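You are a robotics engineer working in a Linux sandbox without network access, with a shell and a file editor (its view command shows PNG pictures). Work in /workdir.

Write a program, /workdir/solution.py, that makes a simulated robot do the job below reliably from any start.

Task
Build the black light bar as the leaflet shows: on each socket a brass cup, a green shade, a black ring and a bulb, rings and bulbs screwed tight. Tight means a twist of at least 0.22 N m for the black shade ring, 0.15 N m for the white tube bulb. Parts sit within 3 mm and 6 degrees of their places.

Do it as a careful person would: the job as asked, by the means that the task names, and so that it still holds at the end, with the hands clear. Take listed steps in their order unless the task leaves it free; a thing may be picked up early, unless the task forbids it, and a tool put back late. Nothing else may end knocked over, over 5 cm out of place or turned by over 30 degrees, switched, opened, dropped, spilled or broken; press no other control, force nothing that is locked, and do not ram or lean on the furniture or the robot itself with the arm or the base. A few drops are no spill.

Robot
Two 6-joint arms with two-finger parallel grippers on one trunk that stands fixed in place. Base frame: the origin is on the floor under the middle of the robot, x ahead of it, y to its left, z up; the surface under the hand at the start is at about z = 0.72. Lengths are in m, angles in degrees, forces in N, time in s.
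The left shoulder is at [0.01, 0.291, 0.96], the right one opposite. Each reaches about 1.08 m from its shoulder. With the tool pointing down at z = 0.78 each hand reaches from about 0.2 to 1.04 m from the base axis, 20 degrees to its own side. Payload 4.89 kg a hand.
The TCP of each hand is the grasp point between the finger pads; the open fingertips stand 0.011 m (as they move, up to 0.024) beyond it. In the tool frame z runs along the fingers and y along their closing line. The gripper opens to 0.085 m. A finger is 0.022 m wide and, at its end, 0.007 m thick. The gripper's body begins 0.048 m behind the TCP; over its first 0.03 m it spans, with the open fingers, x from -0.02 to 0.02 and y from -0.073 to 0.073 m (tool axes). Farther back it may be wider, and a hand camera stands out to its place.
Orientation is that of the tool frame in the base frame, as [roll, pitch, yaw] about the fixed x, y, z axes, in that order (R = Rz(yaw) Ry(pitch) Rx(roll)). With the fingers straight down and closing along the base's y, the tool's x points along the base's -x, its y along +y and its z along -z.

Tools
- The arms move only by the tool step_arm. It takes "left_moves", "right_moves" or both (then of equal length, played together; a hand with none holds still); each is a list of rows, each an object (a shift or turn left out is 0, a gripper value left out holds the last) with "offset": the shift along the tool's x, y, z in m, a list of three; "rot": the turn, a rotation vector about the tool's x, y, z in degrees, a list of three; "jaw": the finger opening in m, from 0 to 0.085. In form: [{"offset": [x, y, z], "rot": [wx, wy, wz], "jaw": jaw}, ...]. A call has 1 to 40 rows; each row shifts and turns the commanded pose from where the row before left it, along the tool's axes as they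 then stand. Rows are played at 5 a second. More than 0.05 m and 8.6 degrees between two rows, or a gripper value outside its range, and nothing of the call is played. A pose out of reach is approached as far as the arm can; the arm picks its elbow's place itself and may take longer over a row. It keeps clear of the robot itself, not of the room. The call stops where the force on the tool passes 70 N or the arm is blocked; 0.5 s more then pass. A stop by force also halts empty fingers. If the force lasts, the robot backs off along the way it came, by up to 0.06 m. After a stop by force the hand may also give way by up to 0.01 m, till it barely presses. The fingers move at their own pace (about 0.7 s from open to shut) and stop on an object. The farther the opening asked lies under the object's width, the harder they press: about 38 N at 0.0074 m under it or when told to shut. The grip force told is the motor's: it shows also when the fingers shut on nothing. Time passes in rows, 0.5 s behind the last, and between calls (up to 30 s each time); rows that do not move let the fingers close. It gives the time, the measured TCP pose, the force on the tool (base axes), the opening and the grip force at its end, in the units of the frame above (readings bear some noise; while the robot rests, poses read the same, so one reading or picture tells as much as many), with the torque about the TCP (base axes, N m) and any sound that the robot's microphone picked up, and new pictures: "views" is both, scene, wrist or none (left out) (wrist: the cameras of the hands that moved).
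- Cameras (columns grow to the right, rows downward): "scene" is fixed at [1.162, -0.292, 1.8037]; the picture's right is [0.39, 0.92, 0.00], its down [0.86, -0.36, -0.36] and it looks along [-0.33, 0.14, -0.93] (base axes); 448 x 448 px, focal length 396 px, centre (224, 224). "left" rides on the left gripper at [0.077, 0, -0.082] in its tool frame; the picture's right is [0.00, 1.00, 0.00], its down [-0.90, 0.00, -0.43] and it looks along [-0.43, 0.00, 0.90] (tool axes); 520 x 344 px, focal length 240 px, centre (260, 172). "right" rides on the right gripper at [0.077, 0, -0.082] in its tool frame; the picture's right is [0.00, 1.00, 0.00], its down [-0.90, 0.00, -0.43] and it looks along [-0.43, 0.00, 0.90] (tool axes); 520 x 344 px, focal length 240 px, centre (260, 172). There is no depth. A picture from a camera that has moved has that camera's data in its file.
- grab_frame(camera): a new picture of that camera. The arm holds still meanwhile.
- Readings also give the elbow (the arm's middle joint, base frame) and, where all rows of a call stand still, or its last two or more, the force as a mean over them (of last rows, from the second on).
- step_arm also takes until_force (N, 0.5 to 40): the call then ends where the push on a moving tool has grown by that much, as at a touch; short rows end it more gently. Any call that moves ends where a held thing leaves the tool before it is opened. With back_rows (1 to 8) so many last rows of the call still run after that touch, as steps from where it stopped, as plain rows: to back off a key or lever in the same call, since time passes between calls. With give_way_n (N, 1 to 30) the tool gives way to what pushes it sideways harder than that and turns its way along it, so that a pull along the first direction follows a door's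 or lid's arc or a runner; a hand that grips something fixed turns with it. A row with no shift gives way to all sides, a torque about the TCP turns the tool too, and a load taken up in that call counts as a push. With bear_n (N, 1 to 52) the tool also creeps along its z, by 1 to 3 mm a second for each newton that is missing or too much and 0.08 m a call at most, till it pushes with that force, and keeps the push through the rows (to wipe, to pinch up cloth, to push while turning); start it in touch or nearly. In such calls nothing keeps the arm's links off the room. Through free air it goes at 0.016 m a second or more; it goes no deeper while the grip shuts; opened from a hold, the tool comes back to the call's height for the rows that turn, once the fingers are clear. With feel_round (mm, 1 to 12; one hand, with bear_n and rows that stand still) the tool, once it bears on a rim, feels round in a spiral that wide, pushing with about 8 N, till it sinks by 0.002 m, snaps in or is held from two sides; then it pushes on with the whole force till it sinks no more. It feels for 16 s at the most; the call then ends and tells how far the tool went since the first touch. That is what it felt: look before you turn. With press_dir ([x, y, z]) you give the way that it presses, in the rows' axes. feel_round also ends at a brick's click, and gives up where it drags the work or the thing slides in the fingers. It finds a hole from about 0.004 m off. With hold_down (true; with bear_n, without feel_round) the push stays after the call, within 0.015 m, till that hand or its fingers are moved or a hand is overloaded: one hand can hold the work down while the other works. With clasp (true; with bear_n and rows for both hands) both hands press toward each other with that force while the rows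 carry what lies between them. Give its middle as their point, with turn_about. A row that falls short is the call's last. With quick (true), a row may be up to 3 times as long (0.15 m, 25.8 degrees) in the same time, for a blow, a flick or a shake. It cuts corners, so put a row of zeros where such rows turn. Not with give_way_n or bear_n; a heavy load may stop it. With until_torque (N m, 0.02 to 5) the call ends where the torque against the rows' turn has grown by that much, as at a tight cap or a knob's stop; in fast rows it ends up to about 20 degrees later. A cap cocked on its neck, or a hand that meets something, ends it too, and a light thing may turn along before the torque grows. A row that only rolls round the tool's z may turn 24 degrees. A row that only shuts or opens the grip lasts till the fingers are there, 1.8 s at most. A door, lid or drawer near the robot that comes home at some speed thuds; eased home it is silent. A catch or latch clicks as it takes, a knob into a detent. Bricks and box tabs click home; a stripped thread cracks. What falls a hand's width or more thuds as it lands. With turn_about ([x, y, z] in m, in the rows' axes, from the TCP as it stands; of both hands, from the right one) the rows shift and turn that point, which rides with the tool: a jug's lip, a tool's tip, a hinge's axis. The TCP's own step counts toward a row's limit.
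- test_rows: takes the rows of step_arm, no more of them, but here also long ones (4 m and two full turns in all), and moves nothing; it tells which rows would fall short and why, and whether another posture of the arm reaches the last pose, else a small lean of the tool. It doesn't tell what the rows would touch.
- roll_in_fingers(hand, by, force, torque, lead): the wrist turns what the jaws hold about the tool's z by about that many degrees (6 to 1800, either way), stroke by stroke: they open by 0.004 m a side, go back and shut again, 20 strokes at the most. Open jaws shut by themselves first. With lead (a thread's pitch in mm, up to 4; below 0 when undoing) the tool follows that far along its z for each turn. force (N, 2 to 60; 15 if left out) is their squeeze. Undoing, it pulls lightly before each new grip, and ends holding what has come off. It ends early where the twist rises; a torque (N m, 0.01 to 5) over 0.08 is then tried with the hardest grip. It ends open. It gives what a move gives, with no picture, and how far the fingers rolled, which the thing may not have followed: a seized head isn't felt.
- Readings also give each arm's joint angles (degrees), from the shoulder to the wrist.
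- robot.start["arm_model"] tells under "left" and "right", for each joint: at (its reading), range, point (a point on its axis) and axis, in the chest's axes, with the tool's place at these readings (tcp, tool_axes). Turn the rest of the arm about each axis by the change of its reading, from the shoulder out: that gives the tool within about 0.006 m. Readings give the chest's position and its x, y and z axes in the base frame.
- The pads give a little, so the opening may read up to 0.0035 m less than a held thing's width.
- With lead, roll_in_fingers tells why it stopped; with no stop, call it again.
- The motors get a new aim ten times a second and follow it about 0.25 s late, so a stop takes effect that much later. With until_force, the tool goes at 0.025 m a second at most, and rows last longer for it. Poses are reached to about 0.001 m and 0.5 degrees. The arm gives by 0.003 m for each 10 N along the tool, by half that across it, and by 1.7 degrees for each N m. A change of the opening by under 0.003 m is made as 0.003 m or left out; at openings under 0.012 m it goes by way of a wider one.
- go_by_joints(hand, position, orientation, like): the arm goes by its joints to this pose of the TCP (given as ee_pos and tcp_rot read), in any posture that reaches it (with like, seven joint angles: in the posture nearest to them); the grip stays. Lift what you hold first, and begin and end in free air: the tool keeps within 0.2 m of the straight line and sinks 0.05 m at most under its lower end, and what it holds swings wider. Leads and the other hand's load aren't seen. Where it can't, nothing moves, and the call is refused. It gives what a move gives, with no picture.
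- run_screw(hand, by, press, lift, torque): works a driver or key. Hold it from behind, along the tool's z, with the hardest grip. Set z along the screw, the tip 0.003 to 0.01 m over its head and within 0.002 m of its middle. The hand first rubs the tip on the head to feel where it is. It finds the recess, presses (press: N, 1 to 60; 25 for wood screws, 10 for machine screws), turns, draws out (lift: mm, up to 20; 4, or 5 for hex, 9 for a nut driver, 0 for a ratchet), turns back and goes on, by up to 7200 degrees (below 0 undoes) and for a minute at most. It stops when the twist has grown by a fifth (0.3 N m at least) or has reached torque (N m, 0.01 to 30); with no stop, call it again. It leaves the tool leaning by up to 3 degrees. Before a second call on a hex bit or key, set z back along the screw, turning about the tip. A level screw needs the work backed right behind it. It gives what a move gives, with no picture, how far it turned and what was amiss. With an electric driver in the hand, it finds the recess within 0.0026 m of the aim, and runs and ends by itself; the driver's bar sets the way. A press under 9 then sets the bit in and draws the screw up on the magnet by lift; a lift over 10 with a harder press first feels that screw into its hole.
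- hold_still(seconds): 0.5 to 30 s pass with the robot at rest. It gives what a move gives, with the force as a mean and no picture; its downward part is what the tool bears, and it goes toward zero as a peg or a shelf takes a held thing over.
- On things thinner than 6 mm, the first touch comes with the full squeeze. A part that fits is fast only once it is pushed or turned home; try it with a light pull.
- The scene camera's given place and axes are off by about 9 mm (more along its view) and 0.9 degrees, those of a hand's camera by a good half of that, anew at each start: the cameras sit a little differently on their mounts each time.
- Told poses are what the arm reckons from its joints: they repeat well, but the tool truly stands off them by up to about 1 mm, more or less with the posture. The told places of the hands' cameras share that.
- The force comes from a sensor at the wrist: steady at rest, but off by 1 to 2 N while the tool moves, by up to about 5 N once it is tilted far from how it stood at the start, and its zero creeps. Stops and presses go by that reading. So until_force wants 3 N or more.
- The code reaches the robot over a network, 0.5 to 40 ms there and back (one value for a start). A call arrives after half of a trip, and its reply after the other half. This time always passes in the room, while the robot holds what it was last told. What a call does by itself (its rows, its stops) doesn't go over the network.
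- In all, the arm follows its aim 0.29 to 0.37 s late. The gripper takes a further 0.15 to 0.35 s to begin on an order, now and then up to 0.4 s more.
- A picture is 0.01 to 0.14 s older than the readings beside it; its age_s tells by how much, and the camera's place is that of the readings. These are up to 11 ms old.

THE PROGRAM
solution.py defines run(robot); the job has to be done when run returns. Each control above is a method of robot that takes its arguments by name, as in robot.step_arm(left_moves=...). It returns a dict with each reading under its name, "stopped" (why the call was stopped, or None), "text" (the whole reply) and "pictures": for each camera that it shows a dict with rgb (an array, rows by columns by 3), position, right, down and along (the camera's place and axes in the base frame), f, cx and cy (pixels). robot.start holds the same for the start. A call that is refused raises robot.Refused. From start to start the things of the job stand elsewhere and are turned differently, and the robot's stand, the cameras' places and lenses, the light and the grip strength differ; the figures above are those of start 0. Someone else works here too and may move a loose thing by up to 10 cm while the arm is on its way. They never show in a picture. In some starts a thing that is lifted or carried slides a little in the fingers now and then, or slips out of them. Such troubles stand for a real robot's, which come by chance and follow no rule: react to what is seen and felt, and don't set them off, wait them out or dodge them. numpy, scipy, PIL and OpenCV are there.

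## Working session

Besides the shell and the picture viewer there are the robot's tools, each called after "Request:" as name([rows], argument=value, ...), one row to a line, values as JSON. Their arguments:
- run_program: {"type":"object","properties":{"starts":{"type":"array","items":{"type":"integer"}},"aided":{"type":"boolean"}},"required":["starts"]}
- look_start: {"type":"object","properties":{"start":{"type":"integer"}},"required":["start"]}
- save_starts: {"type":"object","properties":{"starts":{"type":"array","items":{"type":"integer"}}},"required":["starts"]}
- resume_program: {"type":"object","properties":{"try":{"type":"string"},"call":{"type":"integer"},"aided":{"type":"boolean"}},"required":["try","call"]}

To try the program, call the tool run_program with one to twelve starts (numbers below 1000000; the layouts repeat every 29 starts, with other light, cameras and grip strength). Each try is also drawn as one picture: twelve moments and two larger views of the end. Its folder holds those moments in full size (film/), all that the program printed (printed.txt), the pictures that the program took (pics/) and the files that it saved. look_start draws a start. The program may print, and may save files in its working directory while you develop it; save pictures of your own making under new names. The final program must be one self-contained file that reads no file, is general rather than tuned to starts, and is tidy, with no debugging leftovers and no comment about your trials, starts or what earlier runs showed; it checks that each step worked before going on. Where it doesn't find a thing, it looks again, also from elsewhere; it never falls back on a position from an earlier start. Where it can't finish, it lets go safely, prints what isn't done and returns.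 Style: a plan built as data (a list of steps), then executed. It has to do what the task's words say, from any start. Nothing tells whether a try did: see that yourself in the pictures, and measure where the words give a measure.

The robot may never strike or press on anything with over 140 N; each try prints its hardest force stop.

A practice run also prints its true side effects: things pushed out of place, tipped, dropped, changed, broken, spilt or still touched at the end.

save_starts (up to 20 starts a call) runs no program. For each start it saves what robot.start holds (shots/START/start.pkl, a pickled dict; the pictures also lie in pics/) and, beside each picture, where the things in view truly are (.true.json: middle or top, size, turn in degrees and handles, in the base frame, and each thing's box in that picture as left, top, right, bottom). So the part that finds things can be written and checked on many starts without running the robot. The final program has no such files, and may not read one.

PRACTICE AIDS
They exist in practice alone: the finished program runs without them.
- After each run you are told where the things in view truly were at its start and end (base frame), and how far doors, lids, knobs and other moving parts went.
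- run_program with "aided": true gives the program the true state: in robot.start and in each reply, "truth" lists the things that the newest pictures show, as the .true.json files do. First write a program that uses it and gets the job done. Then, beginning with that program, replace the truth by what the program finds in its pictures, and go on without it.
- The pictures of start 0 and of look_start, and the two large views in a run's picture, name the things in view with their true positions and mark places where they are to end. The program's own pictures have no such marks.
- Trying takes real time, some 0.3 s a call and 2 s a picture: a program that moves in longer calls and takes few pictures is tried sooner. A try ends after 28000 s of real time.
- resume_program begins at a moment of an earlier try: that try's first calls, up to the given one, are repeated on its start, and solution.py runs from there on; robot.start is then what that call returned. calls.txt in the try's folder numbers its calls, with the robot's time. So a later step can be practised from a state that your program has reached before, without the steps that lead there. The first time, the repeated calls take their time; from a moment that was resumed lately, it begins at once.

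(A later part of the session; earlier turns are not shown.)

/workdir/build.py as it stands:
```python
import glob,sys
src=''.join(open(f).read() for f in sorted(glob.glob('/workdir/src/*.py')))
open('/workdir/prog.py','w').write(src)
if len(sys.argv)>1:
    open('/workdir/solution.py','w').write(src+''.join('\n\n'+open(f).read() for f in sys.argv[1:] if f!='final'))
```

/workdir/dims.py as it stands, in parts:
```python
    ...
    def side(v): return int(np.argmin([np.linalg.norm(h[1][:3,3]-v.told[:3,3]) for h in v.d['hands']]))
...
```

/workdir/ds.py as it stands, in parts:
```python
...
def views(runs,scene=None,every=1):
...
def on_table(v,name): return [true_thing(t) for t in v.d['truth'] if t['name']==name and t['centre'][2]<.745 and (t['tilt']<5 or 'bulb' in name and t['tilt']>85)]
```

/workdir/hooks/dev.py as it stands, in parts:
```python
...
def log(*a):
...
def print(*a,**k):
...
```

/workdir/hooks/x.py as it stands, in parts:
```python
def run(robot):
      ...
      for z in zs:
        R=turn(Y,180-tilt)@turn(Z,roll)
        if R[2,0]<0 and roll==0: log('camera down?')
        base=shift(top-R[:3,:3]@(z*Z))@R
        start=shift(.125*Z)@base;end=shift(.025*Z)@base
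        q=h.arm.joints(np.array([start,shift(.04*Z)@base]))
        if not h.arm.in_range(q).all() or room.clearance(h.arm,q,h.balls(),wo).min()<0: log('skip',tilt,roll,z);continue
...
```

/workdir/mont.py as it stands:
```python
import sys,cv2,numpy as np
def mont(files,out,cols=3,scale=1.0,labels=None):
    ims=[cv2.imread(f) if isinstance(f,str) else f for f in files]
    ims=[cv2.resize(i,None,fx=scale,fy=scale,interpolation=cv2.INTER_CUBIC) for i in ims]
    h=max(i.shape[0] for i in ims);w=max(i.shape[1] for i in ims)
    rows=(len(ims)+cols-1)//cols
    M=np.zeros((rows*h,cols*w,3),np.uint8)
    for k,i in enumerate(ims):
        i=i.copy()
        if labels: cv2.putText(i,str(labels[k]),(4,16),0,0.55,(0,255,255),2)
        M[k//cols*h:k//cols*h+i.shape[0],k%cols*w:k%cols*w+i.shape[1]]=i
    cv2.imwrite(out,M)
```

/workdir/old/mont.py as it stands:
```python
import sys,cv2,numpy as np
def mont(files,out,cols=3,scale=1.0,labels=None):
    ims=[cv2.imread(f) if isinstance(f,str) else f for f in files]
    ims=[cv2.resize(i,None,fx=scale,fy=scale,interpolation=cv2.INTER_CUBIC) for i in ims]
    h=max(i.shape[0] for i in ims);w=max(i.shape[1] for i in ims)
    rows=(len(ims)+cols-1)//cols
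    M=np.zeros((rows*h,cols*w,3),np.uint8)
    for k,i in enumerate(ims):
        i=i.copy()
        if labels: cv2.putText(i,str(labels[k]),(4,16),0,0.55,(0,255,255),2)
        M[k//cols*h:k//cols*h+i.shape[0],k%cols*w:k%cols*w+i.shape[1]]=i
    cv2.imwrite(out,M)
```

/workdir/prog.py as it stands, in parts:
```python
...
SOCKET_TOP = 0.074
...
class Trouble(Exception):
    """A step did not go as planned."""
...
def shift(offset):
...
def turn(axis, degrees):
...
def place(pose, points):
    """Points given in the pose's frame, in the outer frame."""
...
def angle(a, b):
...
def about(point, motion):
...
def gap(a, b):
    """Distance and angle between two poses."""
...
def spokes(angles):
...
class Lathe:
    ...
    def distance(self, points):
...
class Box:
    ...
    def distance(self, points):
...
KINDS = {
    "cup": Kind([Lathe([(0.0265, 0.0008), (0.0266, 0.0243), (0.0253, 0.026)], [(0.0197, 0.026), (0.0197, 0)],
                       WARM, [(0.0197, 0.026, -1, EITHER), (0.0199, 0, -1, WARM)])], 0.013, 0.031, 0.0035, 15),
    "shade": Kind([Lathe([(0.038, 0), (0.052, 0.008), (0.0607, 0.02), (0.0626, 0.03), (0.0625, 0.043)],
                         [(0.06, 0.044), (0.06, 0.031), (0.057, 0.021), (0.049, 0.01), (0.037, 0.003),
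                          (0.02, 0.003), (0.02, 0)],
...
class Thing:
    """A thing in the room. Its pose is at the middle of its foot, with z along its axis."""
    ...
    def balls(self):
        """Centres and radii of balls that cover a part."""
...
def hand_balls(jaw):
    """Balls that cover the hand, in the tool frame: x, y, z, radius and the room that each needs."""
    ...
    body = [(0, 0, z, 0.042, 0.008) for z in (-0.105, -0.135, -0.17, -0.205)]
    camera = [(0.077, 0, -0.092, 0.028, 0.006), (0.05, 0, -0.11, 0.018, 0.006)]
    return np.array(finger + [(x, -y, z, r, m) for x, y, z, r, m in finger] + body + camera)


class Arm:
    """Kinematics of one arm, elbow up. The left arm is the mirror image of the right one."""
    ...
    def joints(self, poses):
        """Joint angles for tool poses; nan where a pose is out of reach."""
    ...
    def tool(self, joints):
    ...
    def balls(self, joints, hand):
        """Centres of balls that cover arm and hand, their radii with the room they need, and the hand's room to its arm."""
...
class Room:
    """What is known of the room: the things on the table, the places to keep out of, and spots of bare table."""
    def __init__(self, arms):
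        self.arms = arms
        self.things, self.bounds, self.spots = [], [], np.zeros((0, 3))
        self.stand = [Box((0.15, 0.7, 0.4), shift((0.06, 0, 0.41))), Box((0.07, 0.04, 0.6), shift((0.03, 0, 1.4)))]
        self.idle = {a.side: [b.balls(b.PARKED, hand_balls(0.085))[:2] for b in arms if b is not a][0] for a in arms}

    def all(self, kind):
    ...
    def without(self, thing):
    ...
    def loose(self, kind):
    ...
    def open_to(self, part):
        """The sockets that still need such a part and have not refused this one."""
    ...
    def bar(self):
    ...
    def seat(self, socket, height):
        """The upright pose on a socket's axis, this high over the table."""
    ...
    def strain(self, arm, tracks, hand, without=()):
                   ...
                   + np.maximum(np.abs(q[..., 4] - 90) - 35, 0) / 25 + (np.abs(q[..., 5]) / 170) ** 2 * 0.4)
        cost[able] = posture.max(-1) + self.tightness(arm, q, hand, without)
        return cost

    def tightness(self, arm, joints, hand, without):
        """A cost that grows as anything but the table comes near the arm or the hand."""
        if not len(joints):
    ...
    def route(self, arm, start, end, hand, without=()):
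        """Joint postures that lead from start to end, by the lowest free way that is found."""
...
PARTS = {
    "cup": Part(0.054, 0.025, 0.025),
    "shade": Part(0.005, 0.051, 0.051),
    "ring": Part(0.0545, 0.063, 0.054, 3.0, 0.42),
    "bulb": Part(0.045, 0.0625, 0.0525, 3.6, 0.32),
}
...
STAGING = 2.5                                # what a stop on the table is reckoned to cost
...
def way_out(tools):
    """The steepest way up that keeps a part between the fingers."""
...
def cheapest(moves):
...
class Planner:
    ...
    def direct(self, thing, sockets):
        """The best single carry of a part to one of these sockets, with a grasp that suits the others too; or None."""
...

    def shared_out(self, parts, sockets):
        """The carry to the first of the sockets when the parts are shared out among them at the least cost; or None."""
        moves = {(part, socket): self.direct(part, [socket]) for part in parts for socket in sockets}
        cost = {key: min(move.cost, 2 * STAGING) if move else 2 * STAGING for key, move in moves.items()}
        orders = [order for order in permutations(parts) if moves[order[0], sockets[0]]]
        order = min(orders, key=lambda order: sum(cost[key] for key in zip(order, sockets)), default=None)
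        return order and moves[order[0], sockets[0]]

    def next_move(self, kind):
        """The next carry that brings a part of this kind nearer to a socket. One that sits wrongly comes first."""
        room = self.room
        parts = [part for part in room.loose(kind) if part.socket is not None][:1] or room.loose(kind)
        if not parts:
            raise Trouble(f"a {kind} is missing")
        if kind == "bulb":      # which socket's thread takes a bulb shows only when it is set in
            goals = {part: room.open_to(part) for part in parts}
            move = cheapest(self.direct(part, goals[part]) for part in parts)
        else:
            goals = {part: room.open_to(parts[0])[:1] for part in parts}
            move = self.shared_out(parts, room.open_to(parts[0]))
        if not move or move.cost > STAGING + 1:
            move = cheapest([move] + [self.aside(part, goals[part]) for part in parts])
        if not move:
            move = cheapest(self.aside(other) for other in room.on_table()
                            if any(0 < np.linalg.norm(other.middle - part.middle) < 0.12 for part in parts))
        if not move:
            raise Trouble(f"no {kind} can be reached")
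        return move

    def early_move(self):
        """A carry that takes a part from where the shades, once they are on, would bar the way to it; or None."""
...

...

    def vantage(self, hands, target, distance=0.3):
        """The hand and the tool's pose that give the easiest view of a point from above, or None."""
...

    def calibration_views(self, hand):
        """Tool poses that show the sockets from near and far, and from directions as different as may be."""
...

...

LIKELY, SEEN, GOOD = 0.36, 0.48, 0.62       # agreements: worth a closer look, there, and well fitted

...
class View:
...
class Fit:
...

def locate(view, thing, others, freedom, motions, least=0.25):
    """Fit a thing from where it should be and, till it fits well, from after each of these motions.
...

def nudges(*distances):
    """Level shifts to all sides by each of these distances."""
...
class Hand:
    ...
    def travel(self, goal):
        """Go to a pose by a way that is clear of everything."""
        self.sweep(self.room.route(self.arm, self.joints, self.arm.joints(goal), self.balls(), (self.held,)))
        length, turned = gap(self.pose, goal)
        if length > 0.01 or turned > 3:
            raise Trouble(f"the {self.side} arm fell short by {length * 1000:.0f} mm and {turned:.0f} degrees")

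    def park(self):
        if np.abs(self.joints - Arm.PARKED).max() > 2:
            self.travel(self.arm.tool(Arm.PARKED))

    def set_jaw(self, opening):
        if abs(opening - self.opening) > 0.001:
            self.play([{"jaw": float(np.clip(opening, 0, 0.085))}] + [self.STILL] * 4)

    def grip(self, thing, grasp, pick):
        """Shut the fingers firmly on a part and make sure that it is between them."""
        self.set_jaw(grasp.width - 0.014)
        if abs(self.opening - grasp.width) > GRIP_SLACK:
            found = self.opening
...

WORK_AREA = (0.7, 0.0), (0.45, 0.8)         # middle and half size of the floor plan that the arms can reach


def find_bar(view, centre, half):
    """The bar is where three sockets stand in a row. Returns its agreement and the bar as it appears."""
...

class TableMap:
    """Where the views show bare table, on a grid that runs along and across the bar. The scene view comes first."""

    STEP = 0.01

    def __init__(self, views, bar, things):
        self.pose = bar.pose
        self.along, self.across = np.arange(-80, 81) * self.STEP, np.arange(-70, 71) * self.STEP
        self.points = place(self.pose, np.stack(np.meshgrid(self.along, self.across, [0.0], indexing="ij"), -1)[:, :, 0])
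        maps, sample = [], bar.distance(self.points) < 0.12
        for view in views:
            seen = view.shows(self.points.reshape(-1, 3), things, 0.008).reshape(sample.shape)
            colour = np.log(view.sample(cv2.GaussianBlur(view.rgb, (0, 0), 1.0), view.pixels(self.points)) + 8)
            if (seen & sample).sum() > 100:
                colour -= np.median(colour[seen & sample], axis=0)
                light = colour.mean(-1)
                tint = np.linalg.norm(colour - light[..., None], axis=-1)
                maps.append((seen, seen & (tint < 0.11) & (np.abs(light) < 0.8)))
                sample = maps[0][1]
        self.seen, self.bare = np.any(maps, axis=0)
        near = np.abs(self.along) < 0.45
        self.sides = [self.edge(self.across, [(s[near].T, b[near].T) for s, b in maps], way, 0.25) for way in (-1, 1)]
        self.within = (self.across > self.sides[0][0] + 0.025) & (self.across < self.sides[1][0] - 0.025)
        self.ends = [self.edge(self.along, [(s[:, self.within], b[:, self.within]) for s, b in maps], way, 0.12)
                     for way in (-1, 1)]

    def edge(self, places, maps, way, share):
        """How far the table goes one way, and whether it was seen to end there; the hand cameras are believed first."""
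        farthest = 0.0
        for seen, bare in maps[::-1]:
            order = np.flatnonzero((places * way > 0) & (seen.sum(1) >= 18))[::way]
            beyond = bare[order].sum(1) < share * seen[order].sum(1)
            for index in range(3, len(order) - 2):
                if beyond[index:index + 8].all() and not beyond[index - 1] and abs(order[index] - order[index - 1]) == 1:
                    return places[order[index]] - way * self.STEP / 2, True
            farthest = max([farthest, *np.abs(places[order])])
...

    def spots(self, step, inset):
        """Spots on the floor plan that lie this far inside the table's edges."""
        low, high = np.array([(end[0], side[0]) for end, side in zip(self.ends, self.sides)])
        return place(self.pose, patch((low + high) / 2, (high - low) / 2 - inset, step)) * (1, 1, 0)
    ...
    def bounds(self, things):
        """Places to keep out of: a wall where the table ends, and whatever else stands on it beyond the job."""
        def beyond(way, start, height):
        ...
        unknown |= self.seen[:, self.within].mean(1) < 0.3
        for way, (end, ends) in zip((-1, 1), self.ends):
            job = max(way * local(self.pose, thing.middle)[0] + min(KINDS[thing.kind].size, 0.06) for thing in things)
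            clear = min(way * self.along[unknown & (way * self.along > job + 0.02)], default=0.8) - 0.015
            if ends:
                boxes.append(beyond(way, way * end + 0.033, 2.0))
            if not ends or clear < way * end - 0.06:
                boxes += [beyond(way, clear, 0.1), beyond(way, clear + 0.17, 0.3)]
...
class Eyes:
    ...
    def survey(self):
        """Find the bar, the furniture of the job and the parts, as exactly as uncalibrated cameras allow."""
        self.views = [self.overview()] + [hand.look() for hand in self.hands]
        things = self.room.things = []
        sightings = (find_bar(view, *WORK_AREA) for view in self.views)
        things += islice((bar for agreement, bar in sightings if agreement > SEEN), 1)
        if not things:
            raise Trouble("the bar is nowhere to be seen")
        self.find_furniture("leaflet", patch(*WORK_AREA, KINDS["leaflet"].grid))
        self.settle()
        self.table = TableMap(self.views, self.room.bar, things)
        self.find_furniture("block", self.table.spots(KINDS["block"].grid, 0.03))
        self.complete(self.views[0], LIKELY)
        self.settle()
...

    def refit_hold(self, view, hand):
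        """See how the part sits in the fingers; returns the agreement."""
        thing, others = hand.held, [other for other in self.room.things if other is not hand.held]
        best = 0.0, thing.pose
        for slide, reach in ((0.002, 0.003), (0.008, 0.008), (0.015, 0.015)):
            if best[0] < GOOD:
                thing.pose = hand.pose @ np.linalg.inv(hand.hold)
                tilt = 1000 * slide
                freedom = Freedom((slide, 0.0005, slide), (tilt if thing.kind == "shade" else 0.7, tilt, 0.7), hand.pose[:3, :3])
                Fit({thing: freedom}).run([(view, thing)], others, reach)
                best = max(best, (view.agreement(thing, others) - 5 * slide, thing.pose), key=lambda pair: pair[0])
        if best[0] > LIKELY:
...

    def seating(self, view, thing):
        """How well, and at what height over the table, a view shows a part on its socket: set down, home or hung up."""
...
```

Request:
resume_program(try="024_start29", call=88, aided=true)

```text
start 29: the program ran to its end; ended at 356 s after 28 calls; force stops 0; side effects: none; picture: runs/026_start29/film.png
truly, at the start (base frame, m): brass socket cup middle [0.673, -0.494, 0.733], turned 114.0 degrees; green enamel shade middle [0.749, -0.262, 0.742], turned 91.0 degrees; brass socket cup middle [0.813, -0.388, 0.733], turned 60.0 degrees; green enamel shade middle [0.767, -0.106, 0.742], turned 93.0 degrees; brass socket cup middle [0.952, -0.549, 0.733], turned -45.0 degrees; green enamel shade middle [0.752, 0.041, 0.742], turned 89.0 degrees; black shade ring middle [0.806, -0.475, 0.728], turned -180.0 degrees; white tube bulb middle [0.763, 0.265, 0.742], turned 69.0 degrees; black shade ring middle [0.724, -0.391, 0.728], turned -107.0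 degrees; white tube bulb middle [1.011, -0.039, 0.742], turned -67.0 degrees; black shade ring middle [0.978, -0.413, 0.728], turned -145.0 degrees; white tube bulb middle [0.976, 0.317, 0.742], turned -59.0 degrees; leaflet middle [0.546, -0.063, 0.853], turned 82.0 degrees; bulb block middle [0.83, 0.19, 0.732], turned 90.0 degrees
truly, at the end (base frame, m): brass socket cup middle [0.899, -0.111, 0.758], turned -151.0 degrees; green enamel shade middle [0.745, -0.264, 0.742], turned 90.0 degrees; brass socket cup middle [0.899, -0.26, 0.758], turned 74.0 degrees; green enamel shade middle [0.767, -0.106, 0.742], turned 93.0 degrees; brass socket cup middle [0.899, 0.039, 0.758], turned 56.0 degrees; green enamel shade middle [0.752, 0.041, 0.742], turned 89.0 degrees; black shade ring middle [0.806, -0.475, 0.728], turned -180.0 degrees; white tube bulb middle [0.763, 0.265, 0.742], turned 69.0 degrees; black shade ring middle [0.724, -0.391, 0.728], turned -107.0 degrees; white tube bulb middle [1.011, -0.039, 0.742], turned -67.0 degrees; black shade ring middle [0.978, -0.413, 0.728], turned -145.0 degrees; white tube bulb middle [0.976, 0.317, 0.742], turned -59.0 degrees; black light bar middle [0.9, -0.11, 0.757], turned 90.0 degrees; leaflet middle [0.546, -0.063, 0.853], turned 82.0 degrees
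```

```bash
cd /workdir && grep -v TOUCH runs/026_start29/log.txt | cut -c1-200
```

```text
[90 303s/2] [ 0.8983 -0.2604  0.794 ]
[90 303s/2] camera down?
[102 330s/10] probe 60 0 -0.075 F [ 0.6  0.4 10.6] contact [ 0.0168 -0.0037  0.    ] tool [ 0.0164 -0.0039 -0.048 ] normal [-0.89  0.03 -0.46]
[103 333s/11] camera down?
[103 333s/11] skip 60 0 -0.09
[103 333s/11] camera down?
[103 333s/11] skip 60 0 -0.11
[103 333s/11] camera down?
[103 333s/11] skip 60 0 -0.14
[103 333s/11] camera down?
[115 353s/18] probe 40 0 -0.09 F [ 1.2 -1.2  9.9] contact [0.016  0.0033 0.    ] tool [ 0.0163  0.0031 -0.049 ] normal [-0.72 -0.12 -0.69]
[116 356s/19] skip 60 45 -0.09
[116 356s/19] skip 60 45 -0.11
[116 356s/19] skip 60 45 -0.14
[116 356s/19] skip 60 -45 -0.09
[116 356s/19] skip 60 -45 -0.11
[116 356s/19] skip 60 90 -0.11
[116 356s/19] skip 60 90 -0.14
[116 356s/19] skip 60 135 -0.09
[116 356s/19] skip 60 135 -0.12
```

```bash
cd /workdir && export OMP_NUM_THREADS=1; sed -i 's/R=turn(Y,180-tilt)@turn(Z,roll)/R=turn(Y,180-tilt)@turn(Z,roll+180)/; s/((60,0,(-.075,-.09,-.11,-.14)),(40,0,(-.09,)),.*):$/((55,0,(-.085,-.1,-.12,-.15)),(35,0,(-.1,-.14)),(55,30,(-.11,-.14)),(55,-30,(-.11,)),(55,60,(-.12,-.15)),(55,90,(-.15,))):/' hooks/x.py; sed -i 's/shift(.04\*Z)@base/shift(.055*Z)@base/; s/end=shift(.025\*Z)/end=shift(.035*Z)/' hooks/x.py; python3 build.py hooks/dev.py hooks/resume.py hooks/x.py
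```

```text
(no output)
```

Request:
resume_program(try="024_start29", call=88, aided=true)

```text
start 29: the program ran to its end; ended at 467 s after 85 calls; force stops 0; side effects: none; picture: runs/027_start29/film.png
truly, at the start (base frame, m): brass socket cup middle [0.673, -0.494, 0.733], turned 114.0 degrees; green enamel shade middle [0.749, -0.262, 0.742], turned 91.0 degrees; brass socket cup middle [0.813, -0.388, 0.733], turned 60.0 degrees; green enamel shade middle [0.767, -0.106, 0.742], turned 93.0 degrees; brass socket cup middle [0.952, -0.549, 0.733], turned -45.0 degrees; green enamel shade middle [0.752, 0.041, 0.742], turned 89.0 degrees; black shade ring middle [0.806, -0.475, 0.728], turned -180.0 degrees; white tube bulb middle [0.763, 0.265, 0.742], turned 69.0 degrees; black shade ring middle [0.724, -0.391, 0.728], turned -107.0 degrees; white tube bulb middle [1.011, -0.039, 0.742], turned -67.0 degrees; black shade ring middle [0.978, -0.413, 0.728], turned -145.0 degrees; white tube bulb middle [0.976, 0.317, 0.742], turned -59.0 degrees; leaflet middle [0.546, -0.063, 0.853], turned 82.0 degrees; bulb block middle [0.83, 0.19, 0.732], turned 90.0 degrees
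truly, at the end (base frame, m): brass socket cup middle [0.898, -0.111, 0.758], turned -151.0 degrees; green enamel shade middle [0.749, -0.262, 0.742], turned 91.0 degrees; brass socket cup middle [0.899, -0.26, 0.758], turned 74.0 degrees; green enamel shade middle [0.767, -0.106, 0.742], turned 93.0 degrees; brass socket cup middle [0.899, 0.039, 0.758], turned 56.0 degrees; green enamel shade middle [0.752, 0.041, 0.742], turned 89.0 degrees; black shade ring middle [0.806, -0.475, 0.728], turned -180.0 degrees; white tube bulb middle [0.763, 0.265, 0.742], turned 69.0 degrees; black shade ring middle [0.724, -0.391, 0.728], turned -107.0 degrees; white tube bulb middle [1.011, -0.039, 0.742], turned -67.0 degrees; black shade ring middle [0.978, -0.413, 0.728], turned -145.0 degrees; white tube bulb middle [0.976, 0.317, 0.742], turned -59.0 degrees; black light bar middle [0.9, -0.11, 0.757], turned 90.0 degrees
```

```bash
cd /workdir && grep -v TOUCH runs/027_start29/log.txt | cut -c1-200
```

```text
[90 303s/1] [ 0.8983 -0.2604  0.794 ]
[90 303s/1] skip 55 0 -0.085
[90 303s/1] skip 55 0 -0.1
[90 303s/1] skip 55 0 -0.12
[90 303s/1] skip 55 0 -0.15
[90 303s/1] skip 35 0 -0.1
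[90 303s/1] skip 35 0 -0.14
[103 334s/10] probe 55 30 -0.11 F [-2.3  0.8  6.7] contact [-0.0075  0.0164  0.    ] tool [-0.0521  0.0128 -0.0822] normal [ 0.44 -0.38 -0.81]
[116 354s/16] probe 55 30 -0.14 F [3.4 1.  8.7] contact [0.0069 0.0216 0.    ] tool [-0.0605  0.0104 -0.0919] normal [ 0.78 -0.58 -0.25]
[131 389s/25] probe 55 -30 -0.11 F [ 0.2 -0.2  8.1] contact [-0.0049 -0.014   0.    ] tool [-0.0512 -0.014  -0.0802] normal [ 0.7   0.44 -0.57]
[146 422s/34] probe 55 60 -0.12 F [ 1.4 -1.3 -1.3] contact [-0.0401  0.0595  0.    ] tool [-0.0904  0.0357 -0.1151] normal [0.43 0.38 0.82]
[159 443s/44] probe 55 60 -0.15 F [-1.4 -0.3  8.9] contact [0.0164 0.0023 0.    ] tool [-0.0201  0.0314 -0.1045] normal [ 0.38 -0.59 -0.71]
[172 464s/57] probe 55 90 -0.15 F [ 4.  -0.6  9.1] contact [0.0323 0.0009 0.    ] tool [-0.0014  0.0433 -0.0803] normal [ 0.06 -0.98 -0.21]
```

```bash
cd /workdir && export OMP_NUM_THREADS=1
python3 - <<'E'
from world import *
room=full_room(0);a=room.arms[1]
for d in [(0,0,0,0,0,0),(15,10,-15,-15,0,60),(15,10,-15,10,0,-50),(20,15,-25,-30,0,0),(10,20,-30,-10,10,120)]:
    q=Arm.PARKED+d;t=a.tool(q);c,r,own=a.balls(q,hand_balls(.085))
    print(d,t[:3,3],t[:3,2],'low',(c[:,2]-r)[7:].min().round(3),'ymin',(c[:,1]-r).min().round(3),'ymax',(c[:,1]+r).max().round(3),own.round(3))
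E
cat tplan.py
```

```text
(0, 0, 0, 0, 0, 0) [ 0.3801 -0.45    1.0796] [ 0. -0. -1.] low 1.067 ymin -0.58 ymax -0.126 0.072
(15, 10, -15, -15, 0, 60) [ 0.4005 -0.3724  1.129 ] [-0.1677  0.0449 -0.9848] low 1.111 ymin -0.553 ymax -0.177 0.072
(15, 10, -15, 10, 0, -50) [ 0.4997 -0.399   1.1768] [ 0.25   -0.067  -0.9659] low 1.153 ymin -0.553 ymax -0.177 0.072
(20, 15, -25, -30, 0, 0) [ 0.3824 -0.3407  1.1671] [-0.3368  0.0594 -0.9397] low 1.145 ymin -0.537 ymax -0.192 0.072
(10, 20, -30, -10, 10, 120) [ 0.4946 -0.4802  1.1971] [-0.0594 -0.1632 -0.9848] low 1.183 ymin -0.598 ymax -0.195 0.066
from world import *
import sys,time,random
for i in map(int,sys.argv[1:]):
    room=full_room(i);P=Planner(room);t0=time.time();out=[]
    def do(m):
        a=m.arm;h1=a.joints(table_tracks(m.pick[None])[0,-1]);room.route(a,a.PARKED,h1,hand_balls(m.grasp.opening))
        m.thing.pose=m.drop@np.linalg.inv(m.grasp.pose);m.thing.socket=m.socket
        out.append(f"{m.thing.kind[0]}{a.side[0].upper()}{m.cost:.1f}/{angle(m.pick[:3,2],-Z):.0f}"+('*' if m.socket is None else f'>{m.socket}'))
    def scr(t):
        a,tool=P.over_socket(t,room.arms);out[-1]+=f"[{a.side[0]}{angle(tool[:3,2],-Z):.0f}]";t.pose=room.seat(t.socket,PARTS[t.kind].home)
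    try:
      for kind in ('cup','shade','ring'):
        for n in range(6 if kind=='shade' else 0):
            m=P.early_move()
            if not m: break
            out.append('EARLY');do(m)
        for n in range(9):
            if not room.loose(kind): break
            m=P.next_move(kind);do(m)
            if m.socket is not None:
                m.thing.seated=True
                if kind=='ring': scr(m.thing)
    except Trouble as e: out.append('!!! '+str(e))
    print(i,f'{time.time()-t0:.0f}s',' '.join(out),flush=True)
    bulbs=room.all('bulb');p0=[b.pose for b in bulbs]
    for perm in permutations(range(3)):
        out=[];t0=time.time()
        for b,p in zip(bulbs,p0): b.pose,b.socket,b.seated,b.refused=p,None,False,set()
        try:
          for n in range(14):
            if not room.loose('bulb'): break
            m=P.next_move('bulb');do(m);t=m.thing
            while t.socket is not None:
                if perm[bulbs.index(t)]==t.socket: t.seated=True;scr(t);break
                t.refused.add(t.socket);g=P.best_socket(m.arm,t,m.grasp.pose,room.open_to(t))
                if not g: t.pose=room.seat(t.socket,.0525);out[-1]+='!';break
                t.socket=g[0];t.pose=room.seat(t.socket,.0625);out[-1]+=f'>{g[0]}'
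          else: out.append('!!! loop')
        except Trouble as e: out.append('!!! '+str(e))
        print('   ',perm,f'{time.time()-t0:.0f}s',' '.join(out),flush=True)
```

```bash
cd /workdir && export OMP_NUM_THREADS=1; python3 - <<'E'
from vw import *
rows=[r for r in pickle.load(open('/tmp/held.pkl','rb')) if r[3].kind=='bulb']
ims=[];lab=[]
for r,n,v,thing,pose,hold,x in rows:
    if (r,n) in (('24_37',239),('24_37',246),('24_37',282),('24_37',275)): continue
    thing.pose=pose@np.linalg.inv(hold)
    ims.append(crop(draw(v,[thing],2,v.things),v,thing.middle,95,2));lab.append(f'{r} {n}')
mont(ims,'v/a.png',4,labels=lab)
E
```

```text
(no output)
```

View /workdir/v/a.png

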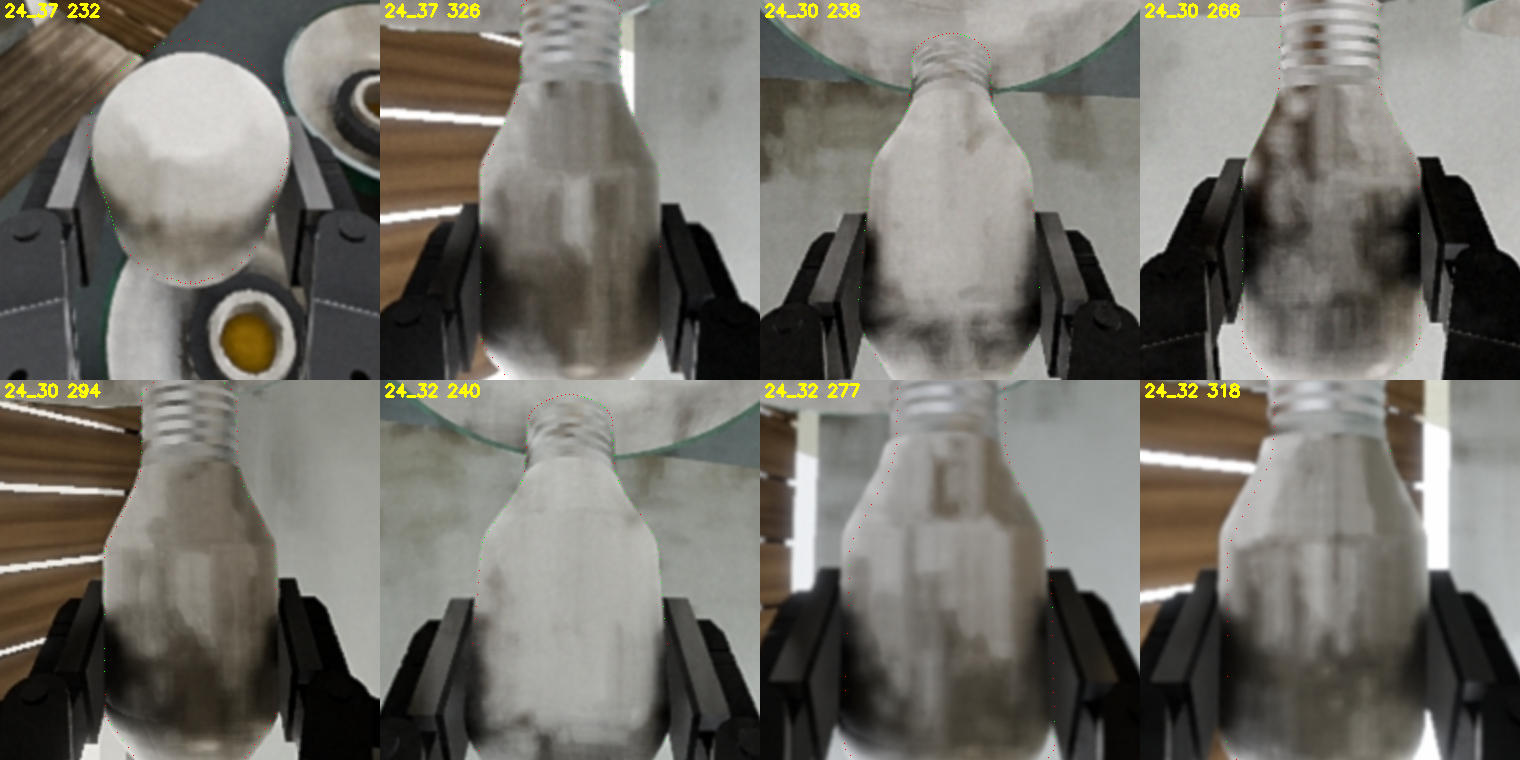

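```bash
cd /workdir && export OMP_NUM_THREADS=1; cp -r src src_v2; python3 - <<'E'
import re
def sub(f,a,b):
    s=open(f).read();assert s.count(a)==1,(f,a,s.count(a));open(f,'w').write(s.replace(a,b))
def between(f,a,b,new):
    s=open(f).read();i=s.index(a);j=s.index(b,i);open(f,'w').write(s[:i]+new+s[j:])
B,C,D,H,F,G=['src/'+n+'.py' for n in ('b_arm','c_plan','d_vision','e_hand','f_survey','g_job')]
# hand model, hitches
sub(B,'''    camera = [(0.077, 0, -0.092, 0.028, 0.006), (0.05, 0, -0.11, 0.018, 0.006)]
    return np.array(finger + [(x, -y, z, r, m) for x, y, z, r, m in finger] + body + camera)''',
'''    lug = [(-0.04, 0, -0.098, 0.026, 0.004), (-0.035, 0, -0.125, 0.026, 0.004)]
    camera = [(0.077, 0, -0.092, 0.028, 0.006), (0.05, 0, -0.11, 0.018, 0.006)]
    return np.array(finger + [(x, -y, z, r, m) for x, y, z, r, m in finger] + body + lug + camera)''')
sub(B,'''        self.things, self.bounds, self.spots = [], [], np.zeros((0, 3))
''','''        self.things, self.bounds, self.spots = [], [], np.zeros((0, 3))
        self.hitches = []       # tool poses on the way to which a hand met something unforeseen
''')
sub(B,'''        cost[able] = posture.max(-1) + self.tightness(arm, q, hand, without)
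        return cost
''','''        cost[able] = posture.max(-1) + self.tightness(arm, q, hand, without)
        for hitch in self.hitches:
            cost += 3 * (np.abs(tracks - hitch) * (1, 1, 1, 12) < 0.35).all((-1, -2)).any(-1)
        return cost
''')
sub(H,'''        self.sweep(self.room.route(self.arm, self.joints, self.arm.joints(goal), self.balls(), (self.held,)))
        length, turned = gap(self.pose, goal)
        if length > 0.01 or turned > 3:
            raise Trouble(f"the {self.side} arm fell short by {length * 1000:.0f} mm and {turned:.0f} degrees")
''','''        try:
            self.sweep(self.room.route(self.arm, self.joints, self.arm.joints(goal), self.balls(), (self.held,)))
            length, turned = gap(self.pose, goal)
            if length > 0.01 or turned > 3:
                raise Trouble(f"the {self.side} arm fell short by {length * 1000:.0f} mm and {turned:.0f} degrees")
        except Trouble:
            self.room.hitches.append(goal)
            raise

    def reach_down(self, goal, thing):
        """Lower the open fingers round a part, ready to stop at a touch."""
        if self.feel(goal, 7):
            if gap(self.pose, goal)[0] > 0.003:
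                self.room.hitches.append(goal)
                raise Trouble(f"the hand met something on the way down to the {thing.kind}")
            self.line(shift(0.001 * way_out(goal)) @ self.pose)
''')
# planner
between(C,'    def shared_out(','    def early_move(','''    def shared_out(self, parts, sockets):
        """Share the parts out among the sockets at the least cost: each with its socket and its carry, if it has one."""
        moves = {(part, socket): self.direct(part, [socket]) for part in parts for socket in sockets}
        cost = {key: min(move.cost, 2 * STAGING) if move else 2 * STAGING for key, move in moves.items()}
        order = min(permutations(sockets, len(parts)), key=lambda order: sum(cost[key] for key in zip(parts, order)))
        return [(part, [socket], moves[part, socket]) for part, socket in zip(parts, order)]

    def next_move(self, kind):
        """The next carry that brings a part of this kind nearer to a socket. One that sits wrongly comes first."""
        room = self.room
        parts = [part for part in room.loose(kind) if part.socket is not None][:1] or room.loose(kind)
        if not parts:
            raise Trouble(f"a {kind} is missing")
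        if kind == "bulb":      # which socket's thread takes a bulb shows only when it is set in
            options = [(part, room.open_to(part), self.direct(part, room.open_to(part))) for part in parts]
        else:
            options = self.shared_out(parts, room.open_to(parts[0]))
        for part, sockets, move in sorted(options, key=lambda option: option[2].cost if option[2] else np.inf):
            if not move or move.cost > STAGING + 1:
                move = cheapest([move, self.aside(part, sockets)])
            if move:
                return move
        move = cheapest(self.aside(other) for other in room.on_table()
                        if any(0 < np.linalg.norm(other.middle - part.middle) < 0.12 for part in parts))
        if not move:
            raise Trouble(f"no {kind} can be reached")
        return move

''')
between(C,'    def vantage(','    def calibration_views(','''    def vantage(self, hands, target, distance=0.3, unlike=None):
        """The hand and the tool's pose for an easy slanting view of a point, unlike a given view if need be; or None."""
        views = []
        for hand in hands:
            for tool, cost in zip(*self.viewpoints(hand, target, distance)):
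                sight = (tool @ hand.camera)[:3, 2]
                cost += abs(angle(sight, -Z) - 25) / 40 - (angle(sight, target - unlike.eye) / 40 if unlike else 0)
                views.append((cost, hand, tool))
        return min(views, key=lambda view: view[0])[1:] if views else None

''')
# vision
sub(D,'''LIKELY, SEEN, GOOD = 0.36, 0.48, 0.62       # agreements: worth a closer look, there, and well fitted''',
'''# Agreements between a thing and a picture: worth a closer look, there, well fitted, and beyond doubt.
LIKELY, SEEN, GOOD, SURE = 0.36, 0.48, 0.62, 0.74''')
# survey
between(F,'class TableMap:','    def spots(self','''class TableMap:
    """Where the views show bare table, on a grid that runs along and across the bar. The scene view comes first."""

    STEP = 0.01

    def __init__(self, views, bar, things):
        self.pose = bar.pose
        self.along, self.across = np.arange(-80, 81) * self.STEP, np.arange(-70, 71) * self.STEP
        self.points = place(self.pose, np.stack(np.meshgrid(self.along, self.across, [0.0], indexing="ij"), -1)[:, :, 0])
        sample = bar.distance(self.points) < 0.12
        votes = np.zeros((2,) + sample.shape)
        for view in views:
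            seen = view.shows(self.points.reshape(-1, 3), things, 0.008).reshape(sample.shape)
            colour = np.log(view.sample(cv2.GaussianBlur(view.rgb, (0, 0), 1.0), view.pixels(self.points)) + 8)
            if (seen & sample).sum() > 100:
                colour -= np.median(colour[seen & sample], axis=0)
                light = colour.mean(-1)
                tint = np.linalg.norm(colour - light[..., None], axis=-1)
                votes += seen, seen & (tint < 0.11) & (np.abs(light) < 0.8)
                sample = sample if view is not views[0] else votes[1] > 0
        self.seen, self.bare = votes > 0
        self.sides = [self.edge(self.across, *votes[:, np.abs(self.along) < 0.45].sum(1), way) for way in (-1, 1)]
        self.within = (self.across > self.sides[0] + 0.025) & (self.across < self.sides[1] - 0.025)
        self.ends = [self.edge(self.along, *votes[..., self.within].sum(2), way) for way in (-1, 1)]

    def edge(self, places, seen, bare, way):
        """How far one way the table is seen to go: till strip after strip shows next to nothing of it."""
        order = np.flatnonzero((places * way > 0) & (seen >= 18))[::way]
        if not len(order):
            raise Trouble("too little of the table is to be seen")
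        gain = np.cumsum(np.minimum(bare[order] / seen[order] / 0.25 - 1, 1))
        going = np.logical_and.accumulate(np.maximum.accumulate(gain) - gain < 5)
        return places[order[gain[going].argmax()]] + way * self.STEP / 2

''')
sub(F,"np.array([(end[0], side[0]) for end, side in zip(self.ends, self.sides)])","np.array([self.ends, self.sides]).T")
sub(F,'''        """Places to keep out of: a wall where the table ends, and whatever else stands on it beyond the job."""''',
'''        """Places to keep out of: a wall where the table isn't seen to go on, and whatever else stands beyond the job."""''')
sub(F,'''        for way, (end, ends) in zip((-1, 1), self.ends):''','''        for way, end in zip((-1, 1), self.ends):''')
sub(F,'''            if ends:
                boxes.append(beyond(way, way * end + 0.033, 2.0))
            if not ends or clear < way * end - 0.06:''','''            boxes.append(beyond(way, max(way * end, job - 0.02) + 0.033, 2.0))
            if clear < way * end - 0.06:''')
sub(F,'''WORK_AREA = (0.7, 0.0), (0.45, 0.8)         # middle and half size of the floor plan that the arms can reach
''','''WORK_AREA = (0.7, 0.0), (0.45, 0.8)         # middle and half size of the floor plan that the arms can reach
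LOOKOUTS = Arm.PARKED + np.array([(0, 0, 0, 0, 0, 0), (15, 10, -15, -15, 0, 60), (15, 10, -15, 10, 0, -50),
                                  (20, 15, -25, -30, 0, 0)])    # high postures to look from while the room is unknown
''')
sub(F,'''        """Find the bar, the furniture of the job and the parts, as exactly as uncalibrated cameras allow."""
        self.views = [self.overview()] + [hand.look() for hand in self.hands]
''','''        """Find the bar, the furniture of the job and the parts, as exactly as uncalibrated cameras allow.

        Each survey adds the hand cameras' views from another lookout."""
        self.views = [self.overview()] + self.views[1:]
        lookout = LOOKOUTS[len(self.views) // 2 % len(LOOKOUTS)]
        for hand in self.hands:
            hand.sweep([hand.joints, lookout])
            self.views.append(hand.look())
            hand.sweep([hand.joints, Arm.PARKED])
''')
sub(F,'''        self.table = TableMap(self.views, self.room.bar, things)
        self.find_furniture("block", self.table.spots(KINDS["block"].grid, 0.03))
''','''        self.find_furniture("block", patch(self.room.bar.middle, (0.35, 0.55), KINDS["block"].grid))
        self.table = TableMap(self.views, self.room.bar, things)
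''')
between(F,'    def refit_hold(','    def seating(','''    def refit_hold(self, view, hand):
        """See how the part sits in the fingers, between which it may have slid; returns the agreement."""
        thing, axes = hand.held, hand.pose[:3, :3]
        freedom = Freedom((0.004, 0.0005, 0.004), (4 if thing.kind == "shade" else 0.7, 1.5 if thing.kind == "bulb" else 5, 0.7), axes)
        slides = shift([length * way @ axes[:, [0, 2, 1]].T for length in (0.005, 0.01) for way in spokes(np.arange(8) * np.pi / 4)])
        agreement, pose = locate(view, thing, self.room.without(thing), freedom, slides, enough=0.87, toll=8)
        if agreement > LIKELY:
            thing.pose, hand.hold = pose, np.linalg.inv(pose) @ hand.pose
        return agreement

''')
s=open(F).read();s=s[:s.index('    def seating(')]+'''    def seating(self, views, kind, socket, others):
        """How well, and in what pose, views show a part on a socket: on its axis or, failing that, hung up askew."""
        def fitted(pose, freedom, reach):
            thing = Thing(kind, pose)
            Fit({thing: freedom}).run([(view, thing) for view in views], others, reach)
            return np.mean([view.agreement(thing, others) for view in views]), thing.pose

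        part, hung = PARTS[kind], self.room.seat(socket, SOCKET_TOP - 0.008)
        fits = [fitted(self.room.seat(socket, height), ON_SOCKET, 0.004) for height in {part.set_down, part.home, SOCKET_TOP}]
        if max(agreement for agreement, _ in fits) < GOOD + 0.05 and len(views) > 1 and kind in ("cup", "ring"):
            for off, way in product((0.006, 0.018), spokes(np.arange(8) * np.pi / 4)):
                askew = shift(off * way) @ about(place(hung, 0.008 * Z), turn(np.cross(Z, way), 29)) @ hung
                fits.append(fitted(askew, ANYHOW, 0.006))
        return max(fits, key=lambda fit: fit[0])
''';open(F,'w').write(s)
between(D,'def locate(','def nudges(','''def locate(view, thing, others, freedom, motions, least=0.25, enough=GOOD, toll=0):
    """Fit a thing from where it should be and, till it fits well enough, from after each of these motions.

    Returns the best agreement, less a toll for each metre moved, and its pose; the thing itself stays as it is."""
    best = 0.0, thing.pose
    for motion in [np.eye(4), *motions]:
        if best[0] < enough:
            trial = Thing(thing.kind, motion @ thing.pose)
            snap(view, trial, others, freedom, 0.004)
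            merit = view.agreement(trial, others, least) - toll * gap(thing.pose, trial.pose)[0]
            best = max(best, (merit, trial.pose), key=lambda pair: pair[0])
    return best


''')
E
python3 build.py; cat > thold2.py <<'E'
from ds import *
import time
rows=pickle.load(open('/tmp/held.pkl','rb'))
for r,n,v,thing,pose,hold,x in rows:
    class H: pass
    h=H();h.held,h.pose,h.hold=thing,pose,hold;thing.pose=pose@np.linalg.inv(hold)
    room=Room([]);room.things=v.things;e=Eyes(None,room,[]);t0=time.time()
    e0=(thing.middle-x['centre'])@pose[:3,:3]*1000
    a=e.refit_hold(v,h)
    e1=(thing.middle-x['centre'])@pose[:3,:3]*1000
    if thing.kind=='bulb' or abs(e1).max()>1.9 or abs(e0).max()>2.5: print(r,n,thing.kind,np.round(e0).astype(int),f"t{x['tilt']} -> {a:.2f}",np.round(e1).astype(int),f't{angle(thing.axis,Z):.0f} {time.time()-t0:.1f}s')
E
python3 thold2.py
```

```text
24_29 79 cup [0 0 0] t0 -> 0.85 [0 0 2] t0 0.9s
24_37 232 bulb [ 2  0 -1] t0 -> 0.89 [-1  0  0] t0 0.0s
24_37 239 bulb [-1  1  0] t0 -> 0.92 [-1  1  1] t0 0.0s
24_37 246 bulb [-1  1  0] t1 -> 0.95 [-1  1  0] t0 0.0s
24_37 275 bulb [2 1 0] t1 -> 0.90 [-1  1  0] t1 0.0s
24_37 282 bulb [-1  1  0] t0 -> 0.91 [-1  1  0] t0 0.0s
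24_37 326 bulb [ 0 -1  1] t0 -> 0.80 [ 0 -1  1] t0 1.0s
24_30 112 shade [ 0 -1 -7] t1 -> 0.70 [0 0 1] t1 0.6s
24_30 212 ring [8 0 0] t4 -> 0.84 [0 0 0] t3 1.2s
24_30 238 bulb [ 1  0 -1] t1 -> 0.74 [ 1  0 -1] t0 1.2s
24_30 266 bulb [-1  0  0] t1 -> 0.62 [-1  0  0] t0 0.9s
24_30 294 bulb [-2  1  1] t4 -> 0.80 [-1  1 -1] t1 0.8s
24_32 98 shade [ 0 -2 -1] t1 -> 0.71 [ 3 -1  0] t1 0.7s
24_32 240 bulb [-1 -1  0] t1 -> 0.72 [-1 -1  0] t1 1.1s
24_32 277 bulb [ 0 -1  1] t1 -> 0.64 [ 3 -2  1] t0 0.7s
24_32 318 bulb [0 0 1] t1 -> 0.77 [ 2 -2  0] t1 0.9s
24_43 218 shade [-1 -1  0] t0 -> 0.71 [-2 -1  0] t1 0.8s
24_46 111 shade [ 1 -1  0] t1 -> 0.72 [-1 -1  2] t0 0.8s
24_46 159 ring [-2  0  5] t3 -> 0.87 [-1 -1  0] t4 0.1s
24_46 178 ring [-4  0 10] t28 -> 0.44 [3 0 4] t9 1.1s
```

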